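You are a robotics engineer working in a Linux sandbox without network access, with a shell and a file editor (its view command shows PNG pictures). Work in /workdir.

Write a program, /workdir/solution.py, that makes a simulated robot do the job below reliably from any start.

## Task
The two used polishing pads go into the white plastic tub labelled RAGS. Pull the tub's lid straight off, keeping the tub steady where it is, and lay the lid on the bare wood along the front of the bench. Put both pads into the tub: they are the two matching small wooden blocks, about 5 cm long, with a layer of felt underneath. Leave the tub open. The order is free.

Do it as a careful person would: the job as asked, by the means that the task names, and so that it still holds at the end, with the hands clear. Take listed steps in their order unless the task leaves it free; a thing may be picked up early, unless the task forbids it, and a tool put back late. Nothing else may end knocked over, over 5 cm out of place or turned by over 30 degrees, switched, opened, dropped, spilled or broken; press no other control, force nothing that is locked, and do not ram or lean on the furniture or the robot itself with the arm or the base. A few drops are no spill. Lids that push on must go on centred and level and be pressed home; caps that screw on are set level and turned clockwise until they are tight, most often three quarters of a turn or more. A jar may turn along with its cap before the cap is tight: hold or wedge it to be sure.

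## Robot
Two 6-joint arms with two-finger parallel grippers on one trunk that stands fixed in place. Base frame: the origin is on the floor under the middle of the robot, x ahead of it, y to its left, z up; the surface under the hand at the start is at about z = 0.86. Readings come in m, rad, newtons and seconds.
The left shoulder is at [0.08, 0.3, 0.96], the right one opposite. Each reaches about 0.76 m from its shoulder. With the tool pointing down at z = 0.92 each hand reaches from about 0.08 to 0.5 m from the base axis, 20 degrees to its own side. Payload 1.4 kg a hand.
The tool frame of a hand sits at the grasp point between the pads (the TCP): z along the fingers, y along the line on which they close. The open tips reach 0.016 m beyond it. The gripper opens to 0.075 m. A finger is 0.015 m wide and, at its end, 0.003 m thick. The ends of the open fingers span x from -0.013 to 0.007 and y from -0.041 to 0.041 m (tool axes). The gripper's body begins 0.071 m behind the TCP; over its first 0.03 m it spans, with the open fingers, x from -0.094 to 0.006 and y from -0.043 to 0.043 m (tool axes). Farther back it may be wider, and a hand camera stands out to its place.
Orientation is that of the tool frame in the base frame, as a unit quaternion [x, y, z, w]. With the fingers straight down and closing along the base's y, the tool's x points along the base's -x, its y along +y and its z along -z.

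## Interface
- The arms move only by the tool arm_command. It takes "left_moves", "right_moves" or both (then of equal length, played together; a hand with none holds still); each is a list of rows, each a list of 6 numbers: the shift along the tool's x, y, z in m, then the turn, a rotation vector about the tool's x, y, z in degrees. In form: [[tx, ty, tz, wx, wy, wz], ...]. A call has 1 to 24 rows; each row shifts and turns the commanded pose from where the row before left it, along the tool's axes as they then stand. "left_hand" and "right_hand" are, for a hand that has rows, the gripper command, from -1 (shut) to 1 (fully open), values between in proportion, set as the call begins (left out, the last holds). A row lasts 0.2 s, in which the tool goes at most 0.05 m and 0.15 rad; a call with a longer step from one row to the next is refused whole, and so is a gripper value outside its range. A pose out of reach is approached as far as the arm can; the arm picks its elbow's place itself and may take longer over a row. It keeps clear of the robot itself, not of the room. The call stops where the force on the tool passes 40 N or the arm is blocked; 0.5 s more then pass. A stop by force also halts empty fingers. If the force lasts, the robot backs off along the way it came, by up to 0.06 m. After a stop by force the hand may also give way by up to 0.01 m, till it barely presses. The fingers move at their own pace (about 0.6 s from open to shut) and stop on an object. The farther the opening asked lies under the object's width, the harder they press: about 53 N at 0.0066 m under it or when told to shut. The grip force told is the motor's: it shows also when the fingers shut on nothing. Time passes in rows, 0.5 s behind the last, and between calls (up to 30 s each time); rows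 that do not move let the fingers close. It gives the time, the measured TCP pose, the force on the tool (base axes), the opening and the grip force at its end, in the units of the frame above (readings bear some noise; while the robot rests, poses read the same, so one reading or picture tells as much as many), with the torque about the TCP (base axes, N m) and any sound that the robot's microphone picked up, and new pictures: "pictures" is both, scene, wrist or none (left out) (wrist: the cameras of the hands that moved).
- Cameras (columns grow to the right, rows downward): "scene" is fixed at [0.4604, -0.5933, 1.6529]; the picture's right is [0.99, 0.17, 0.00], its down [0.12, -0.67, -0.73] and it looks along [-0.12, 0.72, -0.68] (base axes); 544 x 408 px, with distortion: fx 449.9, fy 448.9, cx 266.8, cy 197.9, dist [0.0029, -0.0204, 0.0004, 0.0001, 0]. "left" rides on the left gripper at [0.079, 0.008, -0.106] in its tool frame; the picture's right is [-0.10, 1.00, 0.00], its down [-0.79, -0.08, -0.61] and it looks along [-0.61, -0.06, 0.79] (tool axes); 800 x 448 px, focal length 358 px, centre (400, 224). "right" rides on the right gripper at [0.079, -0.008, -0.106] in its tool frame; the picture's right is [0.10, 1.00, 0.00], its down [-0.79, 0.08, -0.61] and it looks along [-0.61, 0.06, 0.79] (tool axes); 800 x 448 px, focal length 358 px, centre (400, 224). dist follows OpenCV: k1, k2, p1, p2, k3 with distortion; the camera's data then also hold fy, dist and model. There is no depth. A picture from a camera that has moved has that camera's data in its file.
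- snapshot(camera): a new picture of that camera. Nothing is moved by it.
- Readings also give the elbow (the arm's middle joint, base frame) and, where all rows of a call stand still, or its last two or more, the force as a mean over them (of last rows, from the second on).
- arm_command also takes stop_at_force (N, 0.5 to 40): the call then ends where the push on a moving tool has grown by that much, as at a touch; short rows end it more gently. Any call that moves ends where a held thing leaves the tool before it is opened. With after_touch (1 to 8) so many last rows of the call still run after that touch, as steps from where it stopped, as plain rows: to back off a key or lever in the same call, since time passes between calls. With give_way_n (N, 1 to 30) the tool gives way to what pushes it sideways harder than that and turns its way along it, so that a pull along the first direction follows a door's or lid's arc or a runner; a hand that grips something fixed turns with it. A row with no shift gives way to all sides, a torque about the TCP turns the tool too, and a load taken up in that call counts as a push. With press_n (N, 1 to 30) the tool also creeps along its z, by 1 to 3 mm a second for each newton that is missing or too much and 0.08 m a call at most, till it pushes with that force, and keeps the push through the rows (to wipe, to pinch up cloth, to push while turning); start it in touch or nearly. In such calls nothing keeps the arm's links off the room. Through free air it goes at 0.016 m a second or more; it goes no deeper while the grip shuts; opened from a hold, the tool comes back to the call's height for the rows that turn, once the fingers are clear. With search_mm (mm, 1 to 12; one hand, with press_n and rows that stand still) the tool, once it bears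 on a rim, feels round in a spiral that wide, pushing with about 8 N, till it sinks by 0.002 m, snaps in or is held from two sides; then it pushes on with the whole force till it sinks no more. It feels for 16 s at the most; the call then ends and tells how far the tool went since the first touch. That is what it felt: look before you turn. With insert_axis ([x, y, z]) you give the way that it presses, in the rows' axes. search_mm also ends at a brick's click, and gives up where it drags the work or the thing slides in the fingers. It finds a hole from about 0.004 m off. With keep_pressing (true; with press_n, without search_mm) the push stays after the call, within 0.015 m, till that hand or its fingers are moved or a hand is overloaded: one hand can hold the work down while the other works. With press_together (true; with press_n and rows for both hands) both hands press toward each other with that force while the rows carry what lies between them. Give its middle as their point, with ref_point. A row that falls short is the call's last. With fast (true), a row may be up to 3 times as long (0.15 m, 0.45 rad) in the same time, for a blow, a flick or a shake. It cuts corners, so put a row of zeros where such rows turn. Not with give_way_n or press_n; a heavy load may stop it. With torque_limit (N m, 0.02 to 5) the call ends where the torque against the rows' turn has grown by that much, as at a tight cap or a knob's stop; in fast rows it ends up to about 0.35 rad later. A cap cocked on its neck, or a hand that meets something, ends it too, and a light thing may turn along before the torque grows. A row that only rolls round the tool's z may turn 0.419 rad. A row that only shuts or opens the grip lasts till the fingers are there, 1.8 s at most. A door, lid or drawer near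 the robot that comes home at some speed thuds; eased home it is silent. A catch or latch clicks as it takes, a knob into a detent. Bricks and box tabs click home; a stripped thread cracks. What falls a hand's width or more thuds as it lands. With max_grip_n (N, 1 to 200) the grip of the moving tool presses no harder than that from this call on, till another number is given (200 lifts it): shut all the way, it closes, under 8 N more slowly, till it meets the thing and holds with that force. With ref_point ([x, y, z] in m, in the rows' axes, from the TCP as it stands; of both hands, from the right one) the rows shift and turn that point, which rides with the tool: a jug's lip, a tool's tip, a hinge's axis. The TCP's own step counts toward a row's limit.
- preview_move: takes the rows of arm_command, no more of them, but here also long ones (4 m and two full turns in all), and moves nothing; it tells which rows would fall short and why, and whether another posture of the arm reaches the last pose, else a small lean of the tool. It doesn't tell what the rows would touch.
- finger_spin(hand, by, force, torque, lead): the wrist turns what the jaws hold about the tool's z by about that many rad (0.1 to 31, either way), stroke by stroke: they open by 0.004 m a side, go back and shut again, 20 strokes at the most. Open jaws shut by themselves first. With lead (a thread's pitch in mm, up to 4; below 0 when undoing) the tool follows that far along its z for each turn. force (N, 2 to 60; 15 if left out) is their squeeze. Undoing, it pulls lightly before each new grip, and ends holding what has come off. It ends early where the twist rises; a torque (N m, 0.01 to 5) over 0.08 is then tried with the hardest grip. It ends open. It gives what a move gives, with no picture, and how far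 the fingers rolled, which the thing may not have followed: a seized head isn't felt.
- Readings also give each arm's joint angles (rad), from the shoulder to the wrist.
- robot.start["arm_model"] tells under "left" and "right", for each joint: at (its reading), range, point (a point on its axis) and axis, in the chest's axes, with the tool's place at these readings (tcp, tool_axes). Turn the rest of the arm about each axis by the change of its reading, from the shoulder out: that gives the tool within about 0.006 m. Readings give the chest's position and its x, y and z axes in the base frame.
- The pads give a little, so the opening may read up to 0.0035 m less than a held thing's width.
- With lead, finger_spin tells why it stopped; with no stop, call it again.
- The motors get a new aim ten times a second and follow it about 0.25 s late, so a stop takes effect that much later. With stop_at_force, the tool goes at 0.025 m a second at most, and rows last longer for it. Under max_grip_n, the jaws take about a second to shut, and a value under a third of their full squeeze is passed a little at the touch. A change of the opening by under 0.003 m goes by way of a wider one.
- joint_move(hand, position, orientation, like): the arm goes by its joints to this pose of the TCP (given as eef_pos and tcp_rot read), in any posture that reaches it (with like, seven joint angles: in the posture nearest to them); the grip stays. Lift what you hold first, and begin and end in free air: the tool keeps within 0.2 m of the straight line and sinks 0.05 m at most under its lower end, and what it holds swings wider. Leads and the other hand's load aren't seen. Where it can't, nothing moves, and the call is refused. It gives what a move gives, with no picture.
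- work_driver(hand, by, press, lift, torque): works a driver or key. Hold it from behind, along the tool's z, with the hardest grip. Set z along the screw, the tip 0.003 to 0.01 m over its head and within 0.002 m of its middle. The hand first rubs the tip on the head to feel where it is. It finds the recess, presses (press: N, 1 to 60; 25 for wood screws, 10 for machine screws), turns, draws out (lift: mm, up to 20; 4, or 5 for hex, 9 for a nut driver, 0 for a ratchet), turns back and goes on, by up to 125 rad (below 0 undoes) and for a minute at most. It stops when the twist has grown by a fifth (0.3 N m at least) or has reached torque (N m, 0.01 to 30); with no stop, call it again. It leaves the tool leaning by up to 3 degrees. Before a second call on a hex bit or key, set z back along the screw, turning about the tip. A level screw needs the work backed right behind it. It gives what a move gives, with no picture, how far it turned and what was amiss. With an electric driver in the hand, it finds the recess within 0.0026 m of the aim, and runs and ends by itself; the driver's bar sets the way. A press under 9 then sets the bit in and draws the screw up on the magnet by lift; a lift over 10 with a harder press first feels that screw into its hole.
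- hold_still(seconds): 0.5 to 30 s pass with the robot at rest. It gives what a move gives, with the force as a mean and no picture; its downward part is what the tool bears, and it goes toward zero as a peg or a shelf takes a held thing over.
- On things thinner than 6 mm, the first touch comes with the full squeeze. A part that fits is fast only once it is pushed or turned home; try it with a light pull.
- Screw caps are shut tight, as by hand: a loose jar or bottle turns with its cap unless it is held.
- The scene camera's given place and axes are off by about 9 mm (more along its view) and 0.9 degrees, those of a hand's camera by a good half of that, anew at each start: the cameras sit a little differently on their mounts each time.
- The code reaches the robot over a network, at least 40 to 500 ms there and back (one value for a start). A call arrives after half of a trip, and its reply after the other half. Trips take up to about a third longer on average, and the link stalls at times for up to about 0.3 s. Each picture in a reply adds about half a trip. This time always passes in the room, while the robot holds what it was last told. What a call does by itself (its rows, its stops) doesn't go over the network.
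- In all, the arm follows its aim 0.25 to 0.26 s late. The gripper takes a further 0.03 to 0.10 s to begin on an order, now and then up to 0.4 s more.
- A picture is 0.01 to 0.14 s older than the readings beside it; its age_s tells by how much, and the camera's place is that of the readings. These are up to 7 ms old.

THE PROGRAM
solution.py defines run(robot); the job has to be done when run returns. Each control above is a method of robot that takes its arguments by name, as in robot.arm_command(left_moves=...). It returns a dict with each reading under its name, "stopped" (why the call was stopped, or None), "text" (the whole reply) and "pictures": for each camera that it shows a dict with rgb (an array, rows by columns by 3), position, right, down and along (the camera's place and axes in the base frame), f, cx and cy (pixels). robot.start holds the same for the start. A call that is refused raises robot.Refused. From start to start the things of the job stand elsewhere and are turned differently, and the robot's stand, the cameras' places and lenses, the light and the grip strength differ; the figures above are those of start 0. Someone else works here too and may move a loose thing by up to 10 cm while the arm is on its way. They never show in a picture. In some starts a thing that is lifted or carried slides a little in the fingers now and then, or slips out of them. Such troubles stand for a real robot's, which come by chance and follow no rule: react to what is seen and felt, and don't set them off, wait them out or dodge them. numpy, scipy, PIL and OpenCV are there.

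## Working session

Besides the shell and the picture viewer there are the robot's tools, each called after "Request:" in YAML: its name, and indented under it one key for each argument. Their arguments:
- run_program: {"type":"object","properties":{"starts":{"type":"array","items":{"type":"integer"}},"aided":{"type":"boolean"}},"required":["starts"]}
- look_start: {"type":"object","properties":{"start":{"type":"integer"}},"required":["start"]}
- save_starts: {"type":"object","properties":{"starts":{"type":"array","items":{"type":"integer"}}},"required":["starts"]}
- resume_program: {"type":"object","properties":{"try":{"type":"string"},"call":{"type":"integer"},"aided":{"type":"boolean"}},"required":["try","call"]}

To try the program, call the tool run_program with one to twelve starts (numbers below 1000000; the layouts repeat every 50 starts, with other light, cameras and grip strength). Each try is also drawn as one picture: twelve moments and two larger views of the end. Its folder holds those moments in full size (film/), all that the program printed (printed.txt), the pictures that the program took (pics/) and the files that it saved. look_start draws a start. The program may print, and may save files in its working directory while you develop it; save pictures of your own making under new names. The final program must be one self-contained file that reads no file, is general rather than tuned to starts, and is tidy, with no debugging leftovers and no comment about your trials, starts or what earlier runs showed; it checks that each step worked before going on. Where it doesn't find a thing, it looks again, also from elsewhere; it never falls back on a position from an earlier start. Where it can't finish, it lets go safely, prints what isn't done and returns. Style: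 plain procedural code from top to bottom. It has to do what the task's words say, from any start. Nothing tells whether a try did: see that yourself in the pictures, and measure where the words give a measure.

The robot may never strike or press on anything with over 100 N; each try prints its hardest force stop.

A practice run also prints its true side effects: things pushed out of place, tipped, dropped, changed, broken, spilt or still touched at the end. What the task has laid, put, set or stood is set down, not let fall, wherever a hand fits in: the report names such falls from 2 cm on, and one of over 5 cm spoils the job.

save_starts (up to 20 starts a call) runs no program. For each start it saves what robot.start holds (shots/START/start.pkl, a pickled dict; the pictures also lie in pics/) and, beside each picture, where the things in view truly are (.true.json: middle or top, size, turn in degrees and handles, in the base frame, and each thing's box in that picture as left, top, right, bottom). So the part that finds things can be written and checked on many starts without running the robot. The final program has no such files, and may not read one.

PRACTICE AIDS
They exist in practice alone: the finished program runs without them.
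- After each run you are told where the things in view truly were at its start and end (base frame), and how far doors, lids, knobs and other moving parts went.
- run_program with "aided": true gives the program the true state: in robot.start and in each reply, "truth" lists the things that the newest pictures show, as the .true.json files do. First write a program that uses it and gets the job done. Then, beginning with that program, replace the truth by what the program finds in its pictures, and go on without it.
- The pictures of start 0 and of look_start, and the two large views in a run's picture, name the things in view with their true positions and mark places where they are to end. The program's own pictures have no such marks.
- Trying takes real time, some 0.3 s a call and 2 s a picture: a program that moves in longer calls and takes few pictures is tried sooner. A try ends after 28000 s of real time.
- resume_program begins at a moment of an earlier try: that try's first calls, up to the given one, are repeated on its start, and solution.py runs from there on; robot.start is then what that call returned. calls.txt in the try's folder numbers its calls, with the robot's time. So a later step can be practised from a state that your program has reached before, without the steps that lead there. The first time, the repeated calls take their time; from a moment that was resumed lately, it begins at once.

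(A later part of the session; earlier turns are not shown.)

```bash
cd /workdir && cat src/a_geometry.py src/b_motion.py
```

```text
"""Open the RAGS tub, lay its lid on the bare wood and put the two polishing pads into it.

The tub is wider than a gripper opens, so both hands steady it by pressing on opposite walls.
One of them eases the lid up from under its brim, pinches it and lifts it straight off.
"""
from collections import namedtuple
from contextlib import suppress
from itertools import chain
from types import SimpleNamespace

import cv2
import numpy as np
from scipy.spatial.transform import Rotation

UP = np.array([0.0, 0.0, 1.0])
BENCH = 0.86
STRIP_DEPTH = 0.24
NEAREST_STRIP = 0.44
TUB_HALF = np.array([0.064, 0.047])
TUB_HEIGHT = 0.15
RIM = BENCH + TUB_HEIGHT
LID_HALF = np.array([0.068, 0.050])
LID_THICKNESS = 0.007
PAD_SIZE = np.array([0.052, 0.032, 0.028])
TUB_SCORE = 0.38
LID_SCORE = 0.55
PAD_SCORE = 0.28

SIDE = {"left": 1, "right": -1}
OTHER = {"left": "right", "right": "left"}
FULL_OPENING = 0.075
FULL_GRIP = 200
FINGER_POINTS = 28
TIP = np.array([0.002, 0.0, 0.0155])
WRIST_TO_TCP = np.array([0.044, 0.0, 0.1663])
LINKS = np.array([0.264, 0.2523, 0.074])
ELBOW_BEND = 0.2404
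JOINT_LOW = np.array([-2.5, -1.536, ELBOW_BEND + 0.2, -1.536, -1.536, -2.06])
JOINT_HIGH = np.array([2.5, 2.06, 3.05, 1.536, 1.536, 2.06])
JOINT_STIFFNESS = np.array([80.0, 80.0, 80.0, 10.0, 10.0, 10.0])
JOINT_TORQUE = np.array([12.0, 12.0, 12.0, 1.9, 2.3, 2.0])


class Setback(Exception):
    """A step did not work out; the message says what was seen or felt."""


# ---------------------------------------------------------------- geometry


def spin(axis, angle):
    """Rotation matrices about a coordinate axis (0, 1 or 2) for an array of angles."""
    angle = np.asarray(angle, float)
    i, j = (axis + 1) % 3, (axis + 2) % 3
    R = np.zeros(angle.shape + (3, 3))
    R[..., axis, axis] = 1
    R[..., i, i] = R[..., j, j] = np.cos(angle)
    R[..., j, i] = np.sin(angle)
    R[..., i, j] = -np.sin(angle)
    return R


def turn(vector):
    return Rotation.from_rotvec(vector).as_matrix()


def turn_vector(R):
    return Rotation.from_matrix(R).as_rotvec()


def heading(angle):
    return spin(2, angle)[..., 0]


def wrap(angle, period=2 * np.pi):
    return (angle + period / 2) % period - period / 2


def length(v):
    return np.linalg.norm(v, axis=-1)


def combinations(*values):
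    return [v.ravel() for v in np.meshgrid(*values, indexing="ij")]


def attitude(azimuth, pitch, roll=0.0):
    """Tool axes with the fingers toward azimuth, pitch below level; at roll 0 the camera is underneath."""
    return spin(2, azimuth) @ spin(1, np.pi / 2 + pitch) @ spin(2, roll)


def place(p, R, points):
    """Points given in the frames (p, R), in base axes; p and R may be batches."""
    return p[..., None, :] + points @ np.swapaxes(R, -1, -2)


def on_bench(thing, height=0.0):
    """The point above a thing that stands at (x, y, yaw)."""
    return np.array([thing[0], thing[1], BENCH]) + np.multiply.outer(height, UP)


def outside(points, thing, half, corner):
    """Signed distance, seen from above, to a rounded rectangle at (x, y, yaw)."""
    d = np.abs((points - on_bench(thing)) @ spin(2, thing[2])[:, :2]) - half + corner
    return length(np.maximum(d, 0)) + np.minimum(d.max(-1), 0) - corner


# ---------------------------------------------------------------- arm model


def arm_pose(hand, q):
    """TCP position, tool axes and the places of shoulder, elbow and both wrist joints."""
    base = spin(2, q[..., 0])
    pitch = np.cumsum(q[..., 1:4], -1) - [0, ELBOW_BEND, 0]
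    links = np.stack([np.sin(pitch), 0 * pitch, np.cos(pitch)], -1) * LINKS[:, None]
    joints = np.concatenate([0 * links[..., :1, :], np.cumsum(links, -2)], -2) + [0.02, 0, 0]
    joints = place(np.array([0.06, 0.3 * SIDE[hand], 0.96]), base, joints)
    R = base @ spin(1, pitch[..., 2]) @ spin(0, q[..., 4]) @ spin(2, q[..., 5])
    return joints[..., 3, :] + R @ WRIST_TO_TCP, R, joints


def arm_angles(hand, p, R):
    """Joint angles for a tool pose; a pose out of reach gives a straight elbow."""
    wrist = p - R @ WRIST_TO_TCP - [0.06, 0.3 * SIDE[hand], 0.96]
    azimuth = np.arctan2(wrist[..., 1], wrist[..., 0])
    M = spin(2, -azimuth) @ R
    pitch = np.arctan2(M[..., 0, 2], M[..., 2, 2]) % (2 * np.pi)
    r = length(wrist[..., :2]) - 0.02 - LINKS[2] * np.sin(pitch)
    z = wrist[..., 2] - LINKS[2] * np.cos(pitch)
    a, b = LINKS[:2]
    bend = np.arccos(np.clip((r * r + z * z - a * a - b * b) / (2 * a * b), -1, 1))
    shoulder = np.arctan2(r, z) - np.arctan2(b * np.sin(bend), a + b * np.cos(bend))
    elbow = bend + ELBOW_BEND
    swing = -np.arcsin(np.clip(M[..., 1, 2], -1, 1))
    roll = np.arctan2(M[..., 1, 0], M[..., 1, 1])
    return np.stack([azimuth, shoulder, elbow, pitch - shoulder - elbow, swing, roll], -1)


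def slack(q):
    """How far, in rad, a posture is from a joint limit or a straight elbow."""
    return np.minimum(q - JOINT_LOW, JOINT_HIGH - q).min(-1)


def in_range(q):
    """The nearest postures that keep all joints off their limits."""
    return np.clip(q, JOINT_LOW + 0.03, JOINT_HIGH - 0.03)


def reachable(hand, p, R):
    """This tool pose or, near the joints' limits, one that is leant about the fingertips as little as it must be."""
    leans = np.column_stack(combinations(*[np.linspace(-0.3, 0.3, 13)] * 3))
    leant = turn(leans) @ R
    q = arm_angles(hand, p + (R - leant) @ TIP, leant)
    return arm_pose(hand, in_range(q[np.argmin(length(leans) + 5 * np.maximum(0.09 - slack(q), 0))]))[:2]


def stiction(hand, q):
    """By how much, in rad, friction holds each joint back; in the shoulder it grows with the arm's reach."""
    joints = arm_pose(hand, q)[2]
    return np.array([0.004, 0.027 * (length((joints[3] - joints[0])[:2]) + 0.04), 0.0065, 0.0045, 0.0055, 0.004])


def joint_torques(hand, q, force):
    """The joint torques with which the fingertips exert a force."""
    p, R, joints = arm_pose(hand, q)
    side = spin(2, q[..., 0])[..., 1]
    swing = (R @ spin(2, -q[..., 5]))[..., 0]
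    axes = np.stack([0 * side + UP, side, side, side, swing, R[..., 2]], -2)
    pivots = joints[..., [0, 0, 1, 2, 3, 3], :]
    pivots[..., 0, :] = [0.06, 0.3 * SIDE[hand], 0.96]
    levers = (p + R @ TIP)[..., None, :] - pivots
    return (np.cross(axes, levers) * np.asarray(force)[..., None, :]).sum(-1)


def finger_points(opening):
    """Points along the edges of both fingers, tip first, in tool axes."""
    back = np.array([0.0, 0.012, 0.024, 0.036, 0.052, 0.07, 0.086])
    thickness = np.interp(back, [0, 0.028, 0.051, 0.086], [0.003, 0.007, 0.016, 0.027])
    flare = np.interp(back, [0, 0.015, 0.037, 0.086], [-0.004, -0.017, -0.031, -0.09])
    edges = [(0 * back + 0.008, thickness), (flare, thickness / 2)]
    points = np.array([np.column_stack([x, s * (opening / 2 + y), TIP[2] - back]) for x, y in edges for s in (1, -1)])
    return points.transpose(1, 0, 2).reshape(-1, 3)


def arm_spheres(hand, q, opening, load=()):
    """Centres and radii of spheres that cover the fingers, the hand, its load and the arm."""
    p, R, joints = arm_pose(hand, q)
    body = [[x, y, -0.086, 0.016] for x in (-0.08, -0.044, -0.008) for y in (-0.03, 0.03)]
    body += [[-0.044, 0, -0.125, 0.04], [0.03, 0, -0.12, 0.014], [0.079, 0, -0.112, 0.02]]
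    fingers = finger_points(opening)
    tool = np.vstack([np.column_stack([fingers, 0 * fingers[:, 0]]), body, np.reshape(load, (-1, 4))])
    shares = np.array([[0.5, 0.5, 0, 0], [0, 1, 0, 0], [0, 0.75, 0.25, 0], [0, 0.5, 0.5, 0],
                       [0, 0.25, 0.75, 0], [0, 0, 1, 0], [0, 0, 0, 1]])
    motor = joints[..., 3:, :] - 0.055 * (R @ spin(2, -q[..., 5]))[..., None, :, 0]
    centres = np.concatenate([place(p, R, tool[:, :3]), shares @ joints, motor], -2)
    return centres, np.r_[tool[:, 3], 0.04, 0.06, 0.045, 0.04, 0.04, 0.048, 0.042, 0.045]


def room_gap(s, centres, radii):
    """Distance of each sphere from the bench, the things on the mat and the robot's own stand."""
    x, y, z = np.moveaxis(centres, -1, 0)
    mat = (s.strip or NEAREST_STRIP) + STRIP_DEPTH / 2
    gaps = [z - BENCH,
            np.hypot(np.maximum(mat + 0.02 - x, 0), np.maximum(z - BENCH - 0.035, 0)),
            np.hypot(np.maximum(mat + 0.11 - x, 0), np.maximum(z - BENCH - 0.11, 0)),
            np.hypot(x, y) - 0.06]
    return np.min(gaps, 0) - radii


def tub_gap(s, centres, radii, hollow=False):
    """Distance of each sphere from the tub; when hollow, from its wall alone."""
    aside = outside(centres, s.tub, TUB_HALF + (0 if hollow else 0.004), 0.018)
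    above = centres[..., 2] - RIM - (0 if hollow else LID_THICKNESS)
    aside = np.abs(aside) if hollow else aside
    return np.hypot(np.maximum(aside, 0), np.maximum(above, 0)) + np.minimum(np.maximum(aside, above), 0) - radii


def pads_gap(pads, centres, radii):
    """Distance of each sphere from the given pads."""
    above = np.maximum(centres[..., 2] - BENCH - PAD_SIZE[2], 0)
    gaps = [np.hypot(np.maximum(outside(centres, pad, PAD_SIZE[:2] / 2, 0), 0), above) for pad in pads]
    return np.min(gaps + [1 + above], 0) - radii


# ---------------------------------------------------------------- moving


def tool_pose(s, hand):
    return np.array(s.reading[hand + "_eef_pos"]), Rotation.from_quat(s.reading[hand + "_tcp_rot"]).as_matrix()


def posture(s, hand):
    return arm_angles(hand, *tool_pose(s, hand))


def opening_of(s, hand):
    return s.reading[hand + "_gripper_width"]


def true_pose(s, hand):
    """The tool's pose, corrected by what the hand's camera last saw."""
    p, R = tool_pose(s, hand)
    return p + s.error[hand][0], s.error[hand][1] @ R


def as_read(s, hand, p, R):
    """What the readings show when the tool truly is at this pose."""
    return p - s.error[hand][0], s.error[hand][1].T @ R


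def aim_at(s, hand, p, R):
    """The pose to command so that the tool truly gets to this one, as nearly as the arm can."""
    return reachable(hand, *as_read(s, hand, p, R))


def listen(s, reply):
    """Follow the lid by ear: it pops as it comes out of its seat, and snaps if it goes home again."""
    heard = str(reply.get("heard") or "")
    if "pop" in heard or "snap" in heard:
        s.lid_loose = heard.rfind("pop") > heard.rfind("snap")
    return reply


def lose_track(s, hands):
    """After a move that was cut short, a hand's command is known only to lie near its readings."""
    for hand in hands:
        s.aim[hand] = tool_pose(s, hand)
        s.adrift.add(hand)


def play(s, paths, rest=1, openings=None, **limits):
    """Command each hand through its poses, one a row; a stop is a setback."""
    rows = {}
    for hand, (p, R) in paths.items():
        p, R = np.vstack([s.aim[hand][0], p]), np.concatenate([[s.aim[hand][1]], R])
        back = np.swapaxes(R[:-1], 1, 2)
        shifts = (back @ np.diff(p, axis=0)[..., None])[..., 0]
        rows[hand] = np.hstack([shifts, np.degrees(turn_vector(back @ R[1:]))]).tolist() + [[0.0] * 6] * rest
    grips = {hand + "_hand": 2 * opening / FULL_OPENING - 1 for hand, opening in (openings or {}).items()}
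    for first in range(0, max(map(len, rows.values())), 24):
        try:
            moves = {hand + "_moves": r[first:first + 24] for hand, r in rows.items()}
            s.reading = listen(s, s.robot.arm_command(**moves, **grips, **limits))
            trouble = s.reading["stopped"] or ("out of reach" in s.reading["text"] and "a pose was out of reach")
        except s.robot.Refused as refusal:
            trouble = f"a move was refused: {refusal}"
        if trouble:
            lose_track(s, paths)
            raise Setback(trouble)
    s.aim.update({hand: (p[-1], R[-1]) for hand, (p, R) in paths.items()})


def glide(s, goals, step=0.01, **options):
    """Take the commands of the hands in straight lines to their goals, given as the readings show them."""
    goals = {hand: arm_pose(hand, in_range(arm_angles(hand, *pose)))[:2] for hand, pose in goals.items()}
    turns = {hand: turn_vector(s.aim[hand][1].T @ R) for hand, (p, R) in goals.items()}
    rows = max(max(length(p - s.aim[hand][0]) / step, length(turns[hand]) / 0.08) for hand, (p, R) in goals.items())
    shares = np.linspace(0, 1, int(rows) + 2)[1:, None]
    play(s, {hand: (s.aim[hand][0] + shares * (p - s.aim[hand][0]), s.aim[hand][1] @ turn(shares * turns[hand]))
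             for hand, (p, R) in goals.items()}, **options)


def shift_hand(s, hand, vector, step=0.01, **options):
    glide(s, {hand: (s.aim[hand][0] + vector, s.aim[hand][1])}, step, **options)


def set_grip(s, hand, opening, rest=3, force=FULL_GRIP):
    shift_hand(s, hand, np.zeros(3), rest=rest, openings={hand: opening}, max_grip_n=force)


def settle(s, goals, step=0.008, tries=3, near=0.0015):
    """Bring the hands to true poses, leading each joint's command by what its sag and friction hold back."""
    for _ in range(tries):
        aims, before = {}, {}
        for hand, pose in goals.items():
            p, R = aim_at(s, hand, *pose)
            here, axes = tool_pose(s, hand)
            if length(p - here) > near or length(turn_vector(axes.T @ R)) > 0.02:
                wanted, before[hand] = arm_angles(hand, p, R), posture(s, hand)
                lag = np.clip(arm_angles(hand, *s.aim[hand]) - before[hand], -0.05, 0.05)
                way, friction = wanted - before[hand], stiction(hand, wanted)
                s.sag[hand] = np.clip(s.sag[hand], lag - friction, lag + friction)
                lead = np.where(np.abs(way) < 0.0015, lag, s.sag[hand] + np.sign(way) * friction)
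                aims[hand] = arm_pose(hand, wanted + lead)[:2]
        if not aims:
            return
        glide(s, aims, step)
        for hand, q in before.items():
            moved, lag = posture(s, hand) - q, arm_angles(hand, *s.aim[hand]) - posture(s, hand)
            s.sag[hand] = np.where(np.abs(moved) > 0.004, lag - np.sign(moved) * stiction(hand, q), s.sag[hand])


def press(s, rests, forces):
    """Command the hands so far past the postures in which they rest that they push with these forces."""
    paths = {}
    for hand, q in rests.items():
        loaded = in_range(q + joint_torques(hand, q, forces[hand]) / JOINT_STIFFNESS)
        paths[hand] = arm_pose(hand, np.linspace(arm_angles(hand, *s.aim[hand]), loaded, 6)[1:])[:2]
    play(s, paths)


def clearance(s, hand, q):
    """How much of the room that it needs an arm has in these postures: 1 or more is enough."""
    centres, radii = arm_spheres(hand, q, opening_of(s, hand), s.load[hand])
    centres = centres + s.error[hand][0]
    others, other_radii = arm_spheres(OTHER[hand], posture(s, OTHER[hand]), opening_of(s, OTHER[hand]))
    near = slice(FINGER_POINTS - 4, None)
    between = length(centres[..., ::2, None, :] - others[near]) - radii[::2, None] - other_radii[near]
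    gaps = [room_gap(s, centres, radii).min(-1) / 0.035, pads_gap(s.pads, centres, radii).min(-1) / 0.03,
            between.min((-1, -2)) / 0.04, slack(q) / 0.1]
    if s.tub is not None:
        gaps.append(tub_gap(s, centres, radii).min(-1) / 0.055)
    if len(s.load[hand]):
        carried = centres[..., -8 - len(s.load[hand]):-8, 0].mean(-1)
        gaps.append((carried - s.strip + STRIP_DEPTH / 2) / 0.06)
    return np.min(gaps, 0)


def route(s, hand, first, last):
    """The shortest chain of postures from first to last that keeps as clear as its ends allow."""
    needed = np.minimum(clearance(s, hand, np.array([first, last])) - 0.05, 1)
    shares = np.linspace(0, 1, 25)
    wanted = np.minimum(np.minimum(needed[0] + 3 * shares, needed[1] + 3 * (1 - shares)), 1)
    spread = np.array([0.3, 0.35, 0.35, 0.4, 0.3, 0.3])
    nudges = np.random.default_rng(0).normal(size=(300, 6)) * spread * np.linspace(0, 1.6, 300)[:, None]
    best = -np.inf, None
    for middle in in_range((first + last) / 2 + nudges):
        postures = np.vstack([np.linspace(first, middle, 13)[:-1], np.linspace(middle, last, 13)])
        spare = (clearance(s, hand, postures) - wanted).min()
        if spare > best[0]:
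            best = spare, middle
        if spare >= 0:
            break
    if best[0] < -0.5:
        raise Setback(f"the {hand} arm has no clear way to its goal")
    return [first, best[1], last]


def joint_path(hand, postures, step):
    """Tool poses along a chain of postures, evenly paced and at most step apart."""
    dense = np.vstack([np.linspace(a, b, 60) for a, b in zip(postures, postures[1:])])
    p, R, _ = arm_pose(hand, dense)
    turning = np.maximum(length(turn_vector(np.swapaxes(R[:-1], 1, 2) @ R[1:])), np.abs(np.diff(dense, axis=0)).max(1))
    pace = np.r_[0, np.cumsum(np.maximum(length(np.diff(p, axis=0)) / step, turning / 0.12))]
    marks = np.linspace(0, pace[-1], int(pace[-1]) + 2)[1:]
    return arm_pose(hand, np.column_stack([np.interp(marks, pace, angles) for angles in dense.T]))[:2]


def travel(s, hand, p, R, step=0.035, **options):
    """Move a hand through free air to a true pose."""
    postures = route(s, hand, arm_angles(hand, *s.aim[hand]), arm_angles(hand, *aim_at(s, hand, p, R)))
    play(s, {hand: joint_path(hand, postures, step)}, **options)
    if length(tool_pose(s, hand)[0] - s.aim[hand][0]) > 0.035:
        lose_track(s, [hand])
        raise Setback(f"the {hand} hand did not get to where it was sent")


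def back_off(s, hand):
    """Take a hand that is close to something a short straight way into the open."""
    p, R = tool_pose(s, hand)
    here = true_pose(s, hand)[0]
    if s.tub is not None and outside(here, s.tub, TUB_HALF - 0.012, 0.01) < 0 and here[2] < RIM + 0.04:
        shift_hand(s, hand, (RIM + 0.05 - here[2]) * UP, rest=0)
    elif (room := clearance(s, hand, posture(s, hand))) < 0.7:
        ways = np.vstack([-R[:, 2], np.column_stack(combinations([-1, 0, 0.5], [-1, 0, 1], [0.2, 1, 3]))])
        ways = 0.06 * ways / length(ways)[:, None]
        lines = p + ways[:, None] * np.array([0.1, 0.2, 0.4, 0.7, 1])[:, None]
        gains = np.minimum(clearance(s, hand, arm_angles(hand, lines, np.broadcast_to(R, lines.shape + (3,)))), 1.2) - room
        merit = gains.sum(1) + 10 * np.minimum(gains, 0).sum(1) + 5 * ways @ [-1, SIDE[hand], 0]
        shift_hand(s, hand, ways[merit.argmax()], step=0.015, rest=0)


def forget_error(s, hand):
    """Keep only the part of a hand's error that changes little with its posture: its height and its lean."""
    shift, twist = s.error[hand]
    s.error[hand] = np.clip(shift * UP, -0.015, 0.015), turn(np.clip(turn_vector(twist) * [1, 1, 0], -0.1, 0.1))


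def park(s, hand):
    """Draw a hand back from the bench, out of the scene camera's way."""
    back_off(s, hand)
    forget_error(s, hand)
    p, R = np.array([0.25, 0.43 * SIDE[hand], 1.06]), attitude(0.5 * SIDE[hand], 0.95)
    if length(s.aim[hand][0] - p) > 0.03:
        travel(s, hand, p, R)
    if hand in s.adrift:
        s.adrift.remove(hand)
        with suppress(s.robot.Refused):
            goal = {"position": p.tolist(), "orientation": Rotation.from_matrix(R).as_quat().tolist()}
            s.reading = listen(s, s.robot.joint_move(hand=hand, like=s.reading[hand + "_joint angles"], **goal))
            s.aim[hand] = p, R
```

```bash
cd /workdir && cat src/c_vision.py
```

```text
# ---------------------------------------------------------------- pictures

YELLOW, WARM, BRIGHT = range(3)


def camera_pose(picture):
    axes = np.column_stack([picture["right"], picture["down"], picture["along"]])
    return np.array(picture["position"], float), Rotation.from_matrix(axes).as_matrix()


def project(view, points, camera=None):
    t, R = camera or view.camera
    local = (points - t) @ R
    flat = local[..., :2] / np.maximum(local[..., 2:], 0.01)
    r2 = np.minimum((flat ** 2).sum(-1, keepdims=True), 1.5)
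    return flat * (1 + view.lens[0] * r2 + view.lens[1] * r2 ** 2) * view.focal + view.centre


def sample(image, pixels):
    """Bilinear image values at an array of pixel positions."""
    rows = np.asarray(pixels, np.float32).reshape(len(pixels), -1, 2)
    values = cv2.remap(image, rows, None, cv2.INTER_LINEAR, borderMode=cv2.BORDER_REPLICATE)
    return values.reshape(pixels.shape[:-1] + image.shape[2:])


def in_sight(view, pixels):
    """Which pixel positions lie in the picture and aren't covered by the robot."""
    size = np.array(view.hidden.shape[::-1])
    whole = np.clip(pixels, 0, size - 1).astype(int)
    return ((pixels > 2) & (pixels < size - 3)).all(-1) & (view.hidden[whole[..., 1], whole[..., 0]] == 0)


def make_view(picture):
    """A picture with its camera model, its colour gradients and the maps that tell wood from plastic."""
    rgb = cv2.GaussianBlur(picture["rgb"].astype(np.float32), (0, 0), 0.9)
    red, green, blue = np.moveaxis(np.log(rgb + 5), -1, 0)
    yellow = green - blue
    tone = np.dstack([np.log(rgb + 25), 1.2 * yellow * rgb[..., 1] / (rgb[..., 1] + 12)])
    return SimpleNamespace(
        camera=camera_pose(picture), lens=picture.get("dist", (0, 0)),
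        focal=np.array([picture["f"], picture.get("fy", picture["f"])]),
        centre=np.array([picture["cx"], picture["cy"]]),
        gx=cv2.Sobel(tone, cv2.CV_32F, 1, 0) / 8, gy=cv2.Sobel(tone, cv2.CV_32F, 0, 1) / 8,
        colour=np.dstack([yellow, red - blue, green]), hidden=np.zeros(yellow.shape, np.uint8))


def hide_robot(s, view, own_hand, depth):
    """Mark the pixels that are covered by parts of the robot nearer to the camera than depth."""
    t, R = view.camera
    for hand in SIDE:
        centres, radii = arm_spheres(hand, posture(s, hand), opening_of(s, hand), s.load[hand])
        distances = (centres - t) @ R[:, 2]
        pixels = np.clip(project(view, centres), -4000, 4000).astype(np.int32)
        doubt = 0.003 if hand == own_hand else 0.015
        if hand == own_hand or 0.05 < distances[0] < depth:
            for finger in (pixels[0:FINGER_POINTS:2], pixels[1:FINGER_POINTS:2]):
                hull = cv2.convexHull(finger.copy())
                cv2.fillConvexPoly(view.hidden, hull, 1)
                cv2.polylines(view.hidden, [hull], True, 1, int(2 * doubt * view.focal[0] / distances[0]))
        for pixel, radius, distance in zip(pixels, radii, distances):
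            if radius and radius + 0.02 < distance < depth:
                cv2.circle(view.hidden, pixel.tolist(), int((radius + doubt) * view.focal[0] / distance), 1, -1)


def hide_tub(view, tub):
    """Mark the pixels that are covered by the tub."""
    loops = [rounded_loop(LID_HALF + 0.004, 0.022, height)[0] for height in (0, TUB_HEIGHT + LID_THICKNESS)]
    pixels = np.clip(project(view, place(on_bench(tub), spin(2, tub[2]), np.vstack(loops))), -4000, 4000)
    cv2.fillConvexPoly(view.hidden, cv2.convexHull(pixels.astype(np.int32)), 1)


# ---------------------------------------------------------------- outlines of the things


def rounded_loop(half, corner, height, counts=(14, 9, 5)):
    """Points and outward normals round a level rounded rectangle."""
    points, normals = [], []
    for side in range(4):
        a, b = np.subtract(half, corner)[:: 1 - 2 * (side % 2)]
        arc = heading((np.arange(counts[2]) + 0.5) / counts[2] * np.pi / 2)
        along = 1 - (2 * np.arange(counts[side % 2]) + 1) / counts[side % 2]
        out = np.vstack([arc, np.tile([0, 1, 0], (len(along), 1))])
        core = np.vstack([np.tile([a, b, height], (len(arc), 1)), np.outer(along, [a, 0, 0]) + [0, b, height]])
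        points.append((core + corner * out) @ spin(2, side * np.pi / 2).T)
        normals.append(out @ spin(2, side * np.pi / 2).T)
    return np.vstack(points), np.vstack(normals)


def prism_edges(eye, loops, body, heights, counts=(14, 9, 5)):
    """Points and directions of the edges that an upright body shows to the eye.

    Each loop is (half sizes, corner radius, height, whether its far side shows from above).
    """
    edges = []
    for half, corner, height, on_top in loops:
        points, normals = rounded_loop(half, corner, height, counts)
        shows = (((eye - points) * normals).sum(1) > 0.01) | (on_top and eye[2] > height + 0.012)
        edges.append(np.hstack([points, np.cross(UP, normals)])[shows])
    points = rounded_loop(*body, 0, (1, 1, 30))[0]
    bearing = wrap(np.arctan2(*(points - eye)[:, 1::-1].T) - np.arctan2(-eye[1], -eye[0]))
    for flank in (bearing.argmin(), bearing.argmax()):
        edges.append(np.r_[points[flank], UP] + np.outer(heights, [0, 0, 1, 0, 0, 0]))
    edges = np.vstack(edges)
    return edges[:, :3], edges[:, 3:]


def tub_edges(eye, top):
    foot = [((0.0646, 0.0462), 0.0178, 0.0232, False), ((0.0622, 0.0452), 0.018, 0, False)]
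    return prism_edges(eye, top + foot, ((0.0628, 0.0452), 0.012), np.linspace(0.03, 0.142, 20))


def shut_tub_edges(eye):
    return tub_edges(eye, [(LID_HALF, 0.022, TUB_HEIGHT + LID_THICKNESS, True), (LID_HALF, 0.022, TUB_HEIGHT, False)])


def open_tub_edges(eye):
    return tub_edges(eye, [(TUB_HALF, 0.018, TUB_HEIGHT, True), (TUB_HALF - 0.003, 0.015, TUB_HEIGHT, True)])


def lid_edges(eye):
    return prism_edges(eye, [(LID_HALF, 0.022, LID_THICKNESS, True)], (LID_HALF, 0.022), [0.003])


def pad_edges(eye):
    half = PAD_SIZE[:2] / 2
    loops = [(half - 0.001, 0.003, PAD_SIZE[2] - 0.001, True), (half, 0.002, 0.005, False), (half, 0.002, 0, False)]
    return prism_edges(eye, loops, (half, 0.003), np.linspace(0.007, 0.024, 5), (9, 6, 1))


def finger_edges(opening):
    corners = np.array([[-0.0306, 0, -0.021], [-0.0165, 0, 0.0011], [-0.0042, 0, 0.0148], [0.0076, 0, 0.0157],
                        [0.0079, 0.0021, 0.0129], [0.0079, 0.0068, -0.0132], [0.0079, 0.016, -0.0355]])
    points, directions = [], []
    for side in (-1, 1):
        outline = (corners + [0, opening / 2, 0]) * [1, side, 1]
        for a, b, count in zip(outline, outline[1:], (8, 6, 4, 2, 7, 8)):
            points.append(a + np.outer((np.arange(count) + 0.5) / count, b - a))
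            directions.append(np.tile((b - a) / length(b - a), (count, 1)))
    return np.vstack(points), np.vstack(directions)


# ---------------------------------------------------------------- fitting outlines to pictures


def nudged(camera, step):
    return camera[0] + step[3:], turn(step[:3]) @ camera[1]


def edge_pixels(view, points, directions, camera):
    """Where edges fall in the picture, and their normals there."""
    pixels = project(view, points, camera)
    along = project(view, points + 0.001 * directions, camera) - pixels
    return pixels, along[..., ::-1] * [-1, 1] / (length(along)[..., None] + 1e-9)


def edge_strength(gx, gy, nx, ny):
    """From 0 to 1: how clear an edge the gradients show across the normal."""
    across = np.maximum(length(gx * nx + gy * ny) - length(gx * ny - gy * nx), 0)
    return across / (across + 0.04)


def edge_profiles(view, pixels, normals, reach):
    offsets = np.arange(-reach, reach + 0.1, 0.5)
    line = pixels[:, None] + offsets[:, None] * normals[:, None]
    return offsets, edge_strength(sample(view.gx, line), sample(view.gy, line), *normals.T[..., None, None])


def nearest_edges(view, pixels, normals, reach):
    """The offset along each normal to the likeliest edge, and how much it is worth."""
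    offsets, strength = edge_profiles(view, pixels, normals, reach + 1)
    before, here, after = strength[:, :-2], strength[:, 1:-1], strength[:, 2:]
    worth = here * (here >= np.maximum(before, after)) * np.exp(-0.5 * (offsets[1:-1] / (0.6 * reach)) ** 2)
    peaks = offsets[1:-1] + 0.25 * np.clip((after - before) / np.maximum(2 * here - before - after, 1e-6), -1, 1)
    best = np.arange(len(pixels)), worth.argmax(1)
    return peaks[best], worth[best]


def edge_jacobian(view, points, normals, camera):
    """How far edges move along their normals as the camera turns and shifts."""
    here = project(view, points, camera)
    return np.column_stack([((project(view, points, nudged(camera, 1e-5 * step)) - here) * normals).sum(1) / 1e-5
                            for step in np.eye(6)])


def fit_camera(view, edges, camera, step, reaches, doubt):
    """Refine the step that takes a camera, given in a thing's axes, to where the thing's edges fit."""
    stiffness = np.diag(np.repeat(4 / np.square(doubt), 3))
    for reach in reaches:
        trial = nudged(camera, step)
        points, directions = edges(trial[0])
        pixels, normals = edge_pixels(view, points, directions, trial)
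        seen = in_sight(view, pixels)
        if seen.sum() < 20:
            return 0.0, step
        offsets, worth = nearest_edges(view, pixels[seen], normals[seen], reach)
        J = edge_jacobian(view, points[seen], normals[seen], trial)
        change = np.zeros(6)
        for _ in range(4):
            weighted = J.T * worth / (1 + ((offsets - J @ change) / (0.35 * reach)) ** 2)
            change = np.linalg.solve(weighted @ J + stiffness, weighted @ offsets - stiffness @ step)
        step = step + change
    return (worth * np.exp(-0.5 * (offsets - J @ change) ** 2)).sum() / (seen.sum() + 8), step


def edge_maps(view, grain):
    """Blurred edge strengths for eight directions; what the robot hides counts as faintly likely."""
    maps = []
    for angle in np.arange(8) * np.pi / 8:
        strength = edge_strength(view.gx, view.gy, np.float32(np.cos(angle)), np.float32(np.sin(angle)))
        strength = cv2.GaussianBlur(cv2.dilate(strength, np.ones((grain // 2 * 2 + 1,) * 2)), (0, 0), grain / 2)
        maps.append(np.pad(np.where(view.hidden, 0.15, strength)[1:-1, 1:-1], 1, constant_values=0.15))
    return np.array(maps, np.float32)


def edge_votes(maps, pixels, normals):
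    """The mean of the edge maps along outlines."""
    layers = np.round(np.arctan2(normals[..., 1], normals[..., 0]) * 8 / np.pi).astype(int) % 8
    pixels = np.clip(pixels + 0.5, 0, np.array(maps.shape[:0:-1]) - 1).astype(int)
    return maps[layers, pixels[..., 1], pixels[..., 0]].mean(-1)


def rough_fits(view, maps, edges, camera, reach, grain, rolls, shifts):
    """Try an outline all round its expected place, rolled and at other distances: (score, step) pairs."""
    points, directions = edges(camera[0])
    gaze = points.mean(0) - camera[0]
    angles = np.arange(-reach / length(gaze), reach / length(gaze), grain / view.focal[0])
    gaze /= length(gaze)
    sideways = np.cross(gaze, camera[1][:, 1])
    pans = np.array([sideways, np.cross(gaze, sideways)]) / length(sideways)
    grid = np.column_stack(combinations(angles, angles))
    fits = []
    for roll, shift in zip(*combinations(rolls, shifts)):
        step = np.r_[gaze * roll, gaze * shift]
        pixels, normals = edge_pixels(view, points, directions, nudged(camera, step))
        slopes = [(project(view, points, nudged(camera, step + np.r_[0.01 * pan, 0, 0, 0])) - pixels) / 0.01
                  for pan in pans]
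        scores = edge_votes(maps, pixels + np.tensordot(grid, slopes, 1), normals)
        fits += [(scores[i], step + np.r_[grid[i] @ pans, 0, 0, 0]) for i in np.argsort(-scores)[:2]]
    return fits


def camera_at(view, thing):
    """The view's camera in the axes of a thing that stands at (x, y, yaw)."""
    R = spin(2, thing[2])
    return (view.camera[0] - on_bench(thing)) @ R, R.T @ view.camera[1]


def standing_place(view, camera, height):
    """The (x, y, yaw) of a thing, from the camera in its axes: where its middle's ray meets that height."""
    R = view.camera[1] @ camera[1].T
    ray = R @ (height * UP - camera[0])
    middle = view.camera[0] + ray * (BENCH + height - view.camera[0][2]) / ray[2]
    return np.r_[middle[:2], np.arctan2(R[1, 0] - R[0, 1], R[0, 0] + R[1, 1])]


def outline_scores(view, maps, edges, places, yaw):
    """How well the edge maps bear out an outline at each of these places, which lie near each other."""
    points, directions = edges(camera_at(view, [*places.mean(0)[:2], yaw])[0])
    few = slice(None, None, len(points) // 30)
    points = places[:, None] + points[few] @ spin(2, yaw).T
    return edge_votes(maps, *edge_pixels(view, points, directions[few] @ spin(2, yaw).T, view.camera))


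def search(view, edges, places, height, count=6):
    """Look for a thing of that height all over these places on the bench: (score, (x, y, yaw)), best first."""
    maps = edge_maps(view, 4)
    distinct = maps - 0.6 * maps.mean(0)
    places = places[in_sight(view, project(view, places + height / 2 * UP))]
    places = places[np.argsort(places[:, 1])]
    if len(places) < 8:
        return []
    yaws = np.radians(np.arange(0, 180, 12))
    scores = np.vstack([np.column_stack([outline_scores(view, distinct, edges, part, yaw) for yaw in yaws])
                        for part in np.array_split(places, 8)])
    found = []
    for _ in range(count):
        i, j = np.unravel_index(scores.argmax(), scores.shape)
        if scores[i, j] < 0:
            break
        thing = np.r_[places[i, :2], yaws[j]]
        scores[length(places - places[i]) < 0.025] = -1
        fits = []
        for twist in (-0.15, 0, 0.15):
            camera = camera_at(view, thing + [0, 0, twist])
            step = max(rough_fits(view, maps, edges, camera, 0.012, 2, 0, [-0.02, 0, 0.02]), key=lambda fit: fit[0])[1]
            score, step = fit_camera(view, edges, camera, step, (4, 3, 2, 2), (0.06, 0.04))
            fits.append((score, standing_place(view, nudged(camera, step), height / 2)))
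        found.append(max(fits, key=lambda fit: fit[0]))
    return sorted(found, key=lambda fit: -fit[0])


def bench_grid(xs, ys):
    return np.column_stack(combinations(xs, ys, BENCH))


def find_strip(view):
    """The x of the middle of the bare wood between the bench's edge and the mat, or None."""
    xs = np.arange(0.2, 0.9, 0.005)
    pixels = project(view, bench_grid(xs, np.arange(-0.6, 0.35, 0.01))).reshape(len(xs), -1, 2)
    seen = in_sight(view, pixels)
    known = seen.sum(1) > 8
    if known.sum() < 40:
        return None
    warm = [np.quantile(row[ok], 0.75) for row, ok in zip(sample(view.colour, pixels)[known, :, WARM], seen[known])]
    warm = np.interp(xs, xs[known], warm)
    depth = round(STRIP_DEPTH / 0.005) + 2
    best = 0.2, None
    for i in range(6, len(xs) - depth - 6):
        wood, mat, floor = warm[i:i + depth], warm[i + depth + 1:i + depth + 6], warm[i - 6:i - 1]
        contrast = wood.mean() + 0.5 * wood[-5:].mean() - 1.2 * mat.mean() - 0.3 * floor.mean()
        if contrast > best[0]:
            best = contrast, xs[i] + STRIP_DEPTH / 2
    return best[1]


def wood_colour(s, view):
    """The median yellowness, warmth and brightness of the bare wood in a view."""
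    pixels = project(view, bench_grid(s.strip + np.linspace(-0.08, 0.08, 9), np.arange(-0.5, 0.4, 0.02)))
    seen = in_sight(view, pixels)
    return np.median(sample(view.colour, pixels)[seen] if seen.any() else view.colour.reshape(-1, 3), axis=0)


def lidlike(view, wood, places):
    """Which places show white plastic, there and all round."""
    points = places[:, None] + 0.025 * heading(np.arange(6) * np.pi / 3)
    colours = sample(view.colour, project(view, points))
    return ((colours[..., WARM] < 0.5 * wood[WARM]) & (colours[..., BRIGHT] > wood[BRIGHT] - 0.1)).mean(1) > 0.8


def padlike(view, wood, places):
    """Which places show a wooden top and, toward the camera, a wooden side that is darker or yellower."""
    toward = (view.camera[0] - places) * [1, 1, 0]
    toward /= length(toward)[:, None]
    points = places[:, None] + toward[:, None] * np.c_[[0, -0.008, 0.018]] + np.outer([0.027, 0.027, 0.015], UP)
    top, beyond, side = np.moveaxis(sample(view.colour, project(view, points)) - wood, 1, 0)
    wooden = np.min([top[:, WARM], beyond[:, WARM], side[:, WARM]], 0) > -0.3 * wood[WARM]
    return wooden & (side[:, YELLOW] + 0.5 * (top[:, BRIGHT] - side[:, BRIGHT]) > 0.1)


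def find_pads(s, view, places, least):
    """The pads that a view shows at these places on the bench, as (x, y, yaw), the likeliest first."""
    wood = wood_colour(s, view)
    pads = []
    for score, pad in search(view, pad_edges, places[padlike(view, wood, places)], PAD_SIZE[2]):
        on_mat = pad[0] > s.strip + STRIP_DEPTH / 2
        if score > least + 0.1 * on_mat and all(length((pad - other)[:2]) > 0.028 for other in pads):
            pads.append(pad)
    return pads
```

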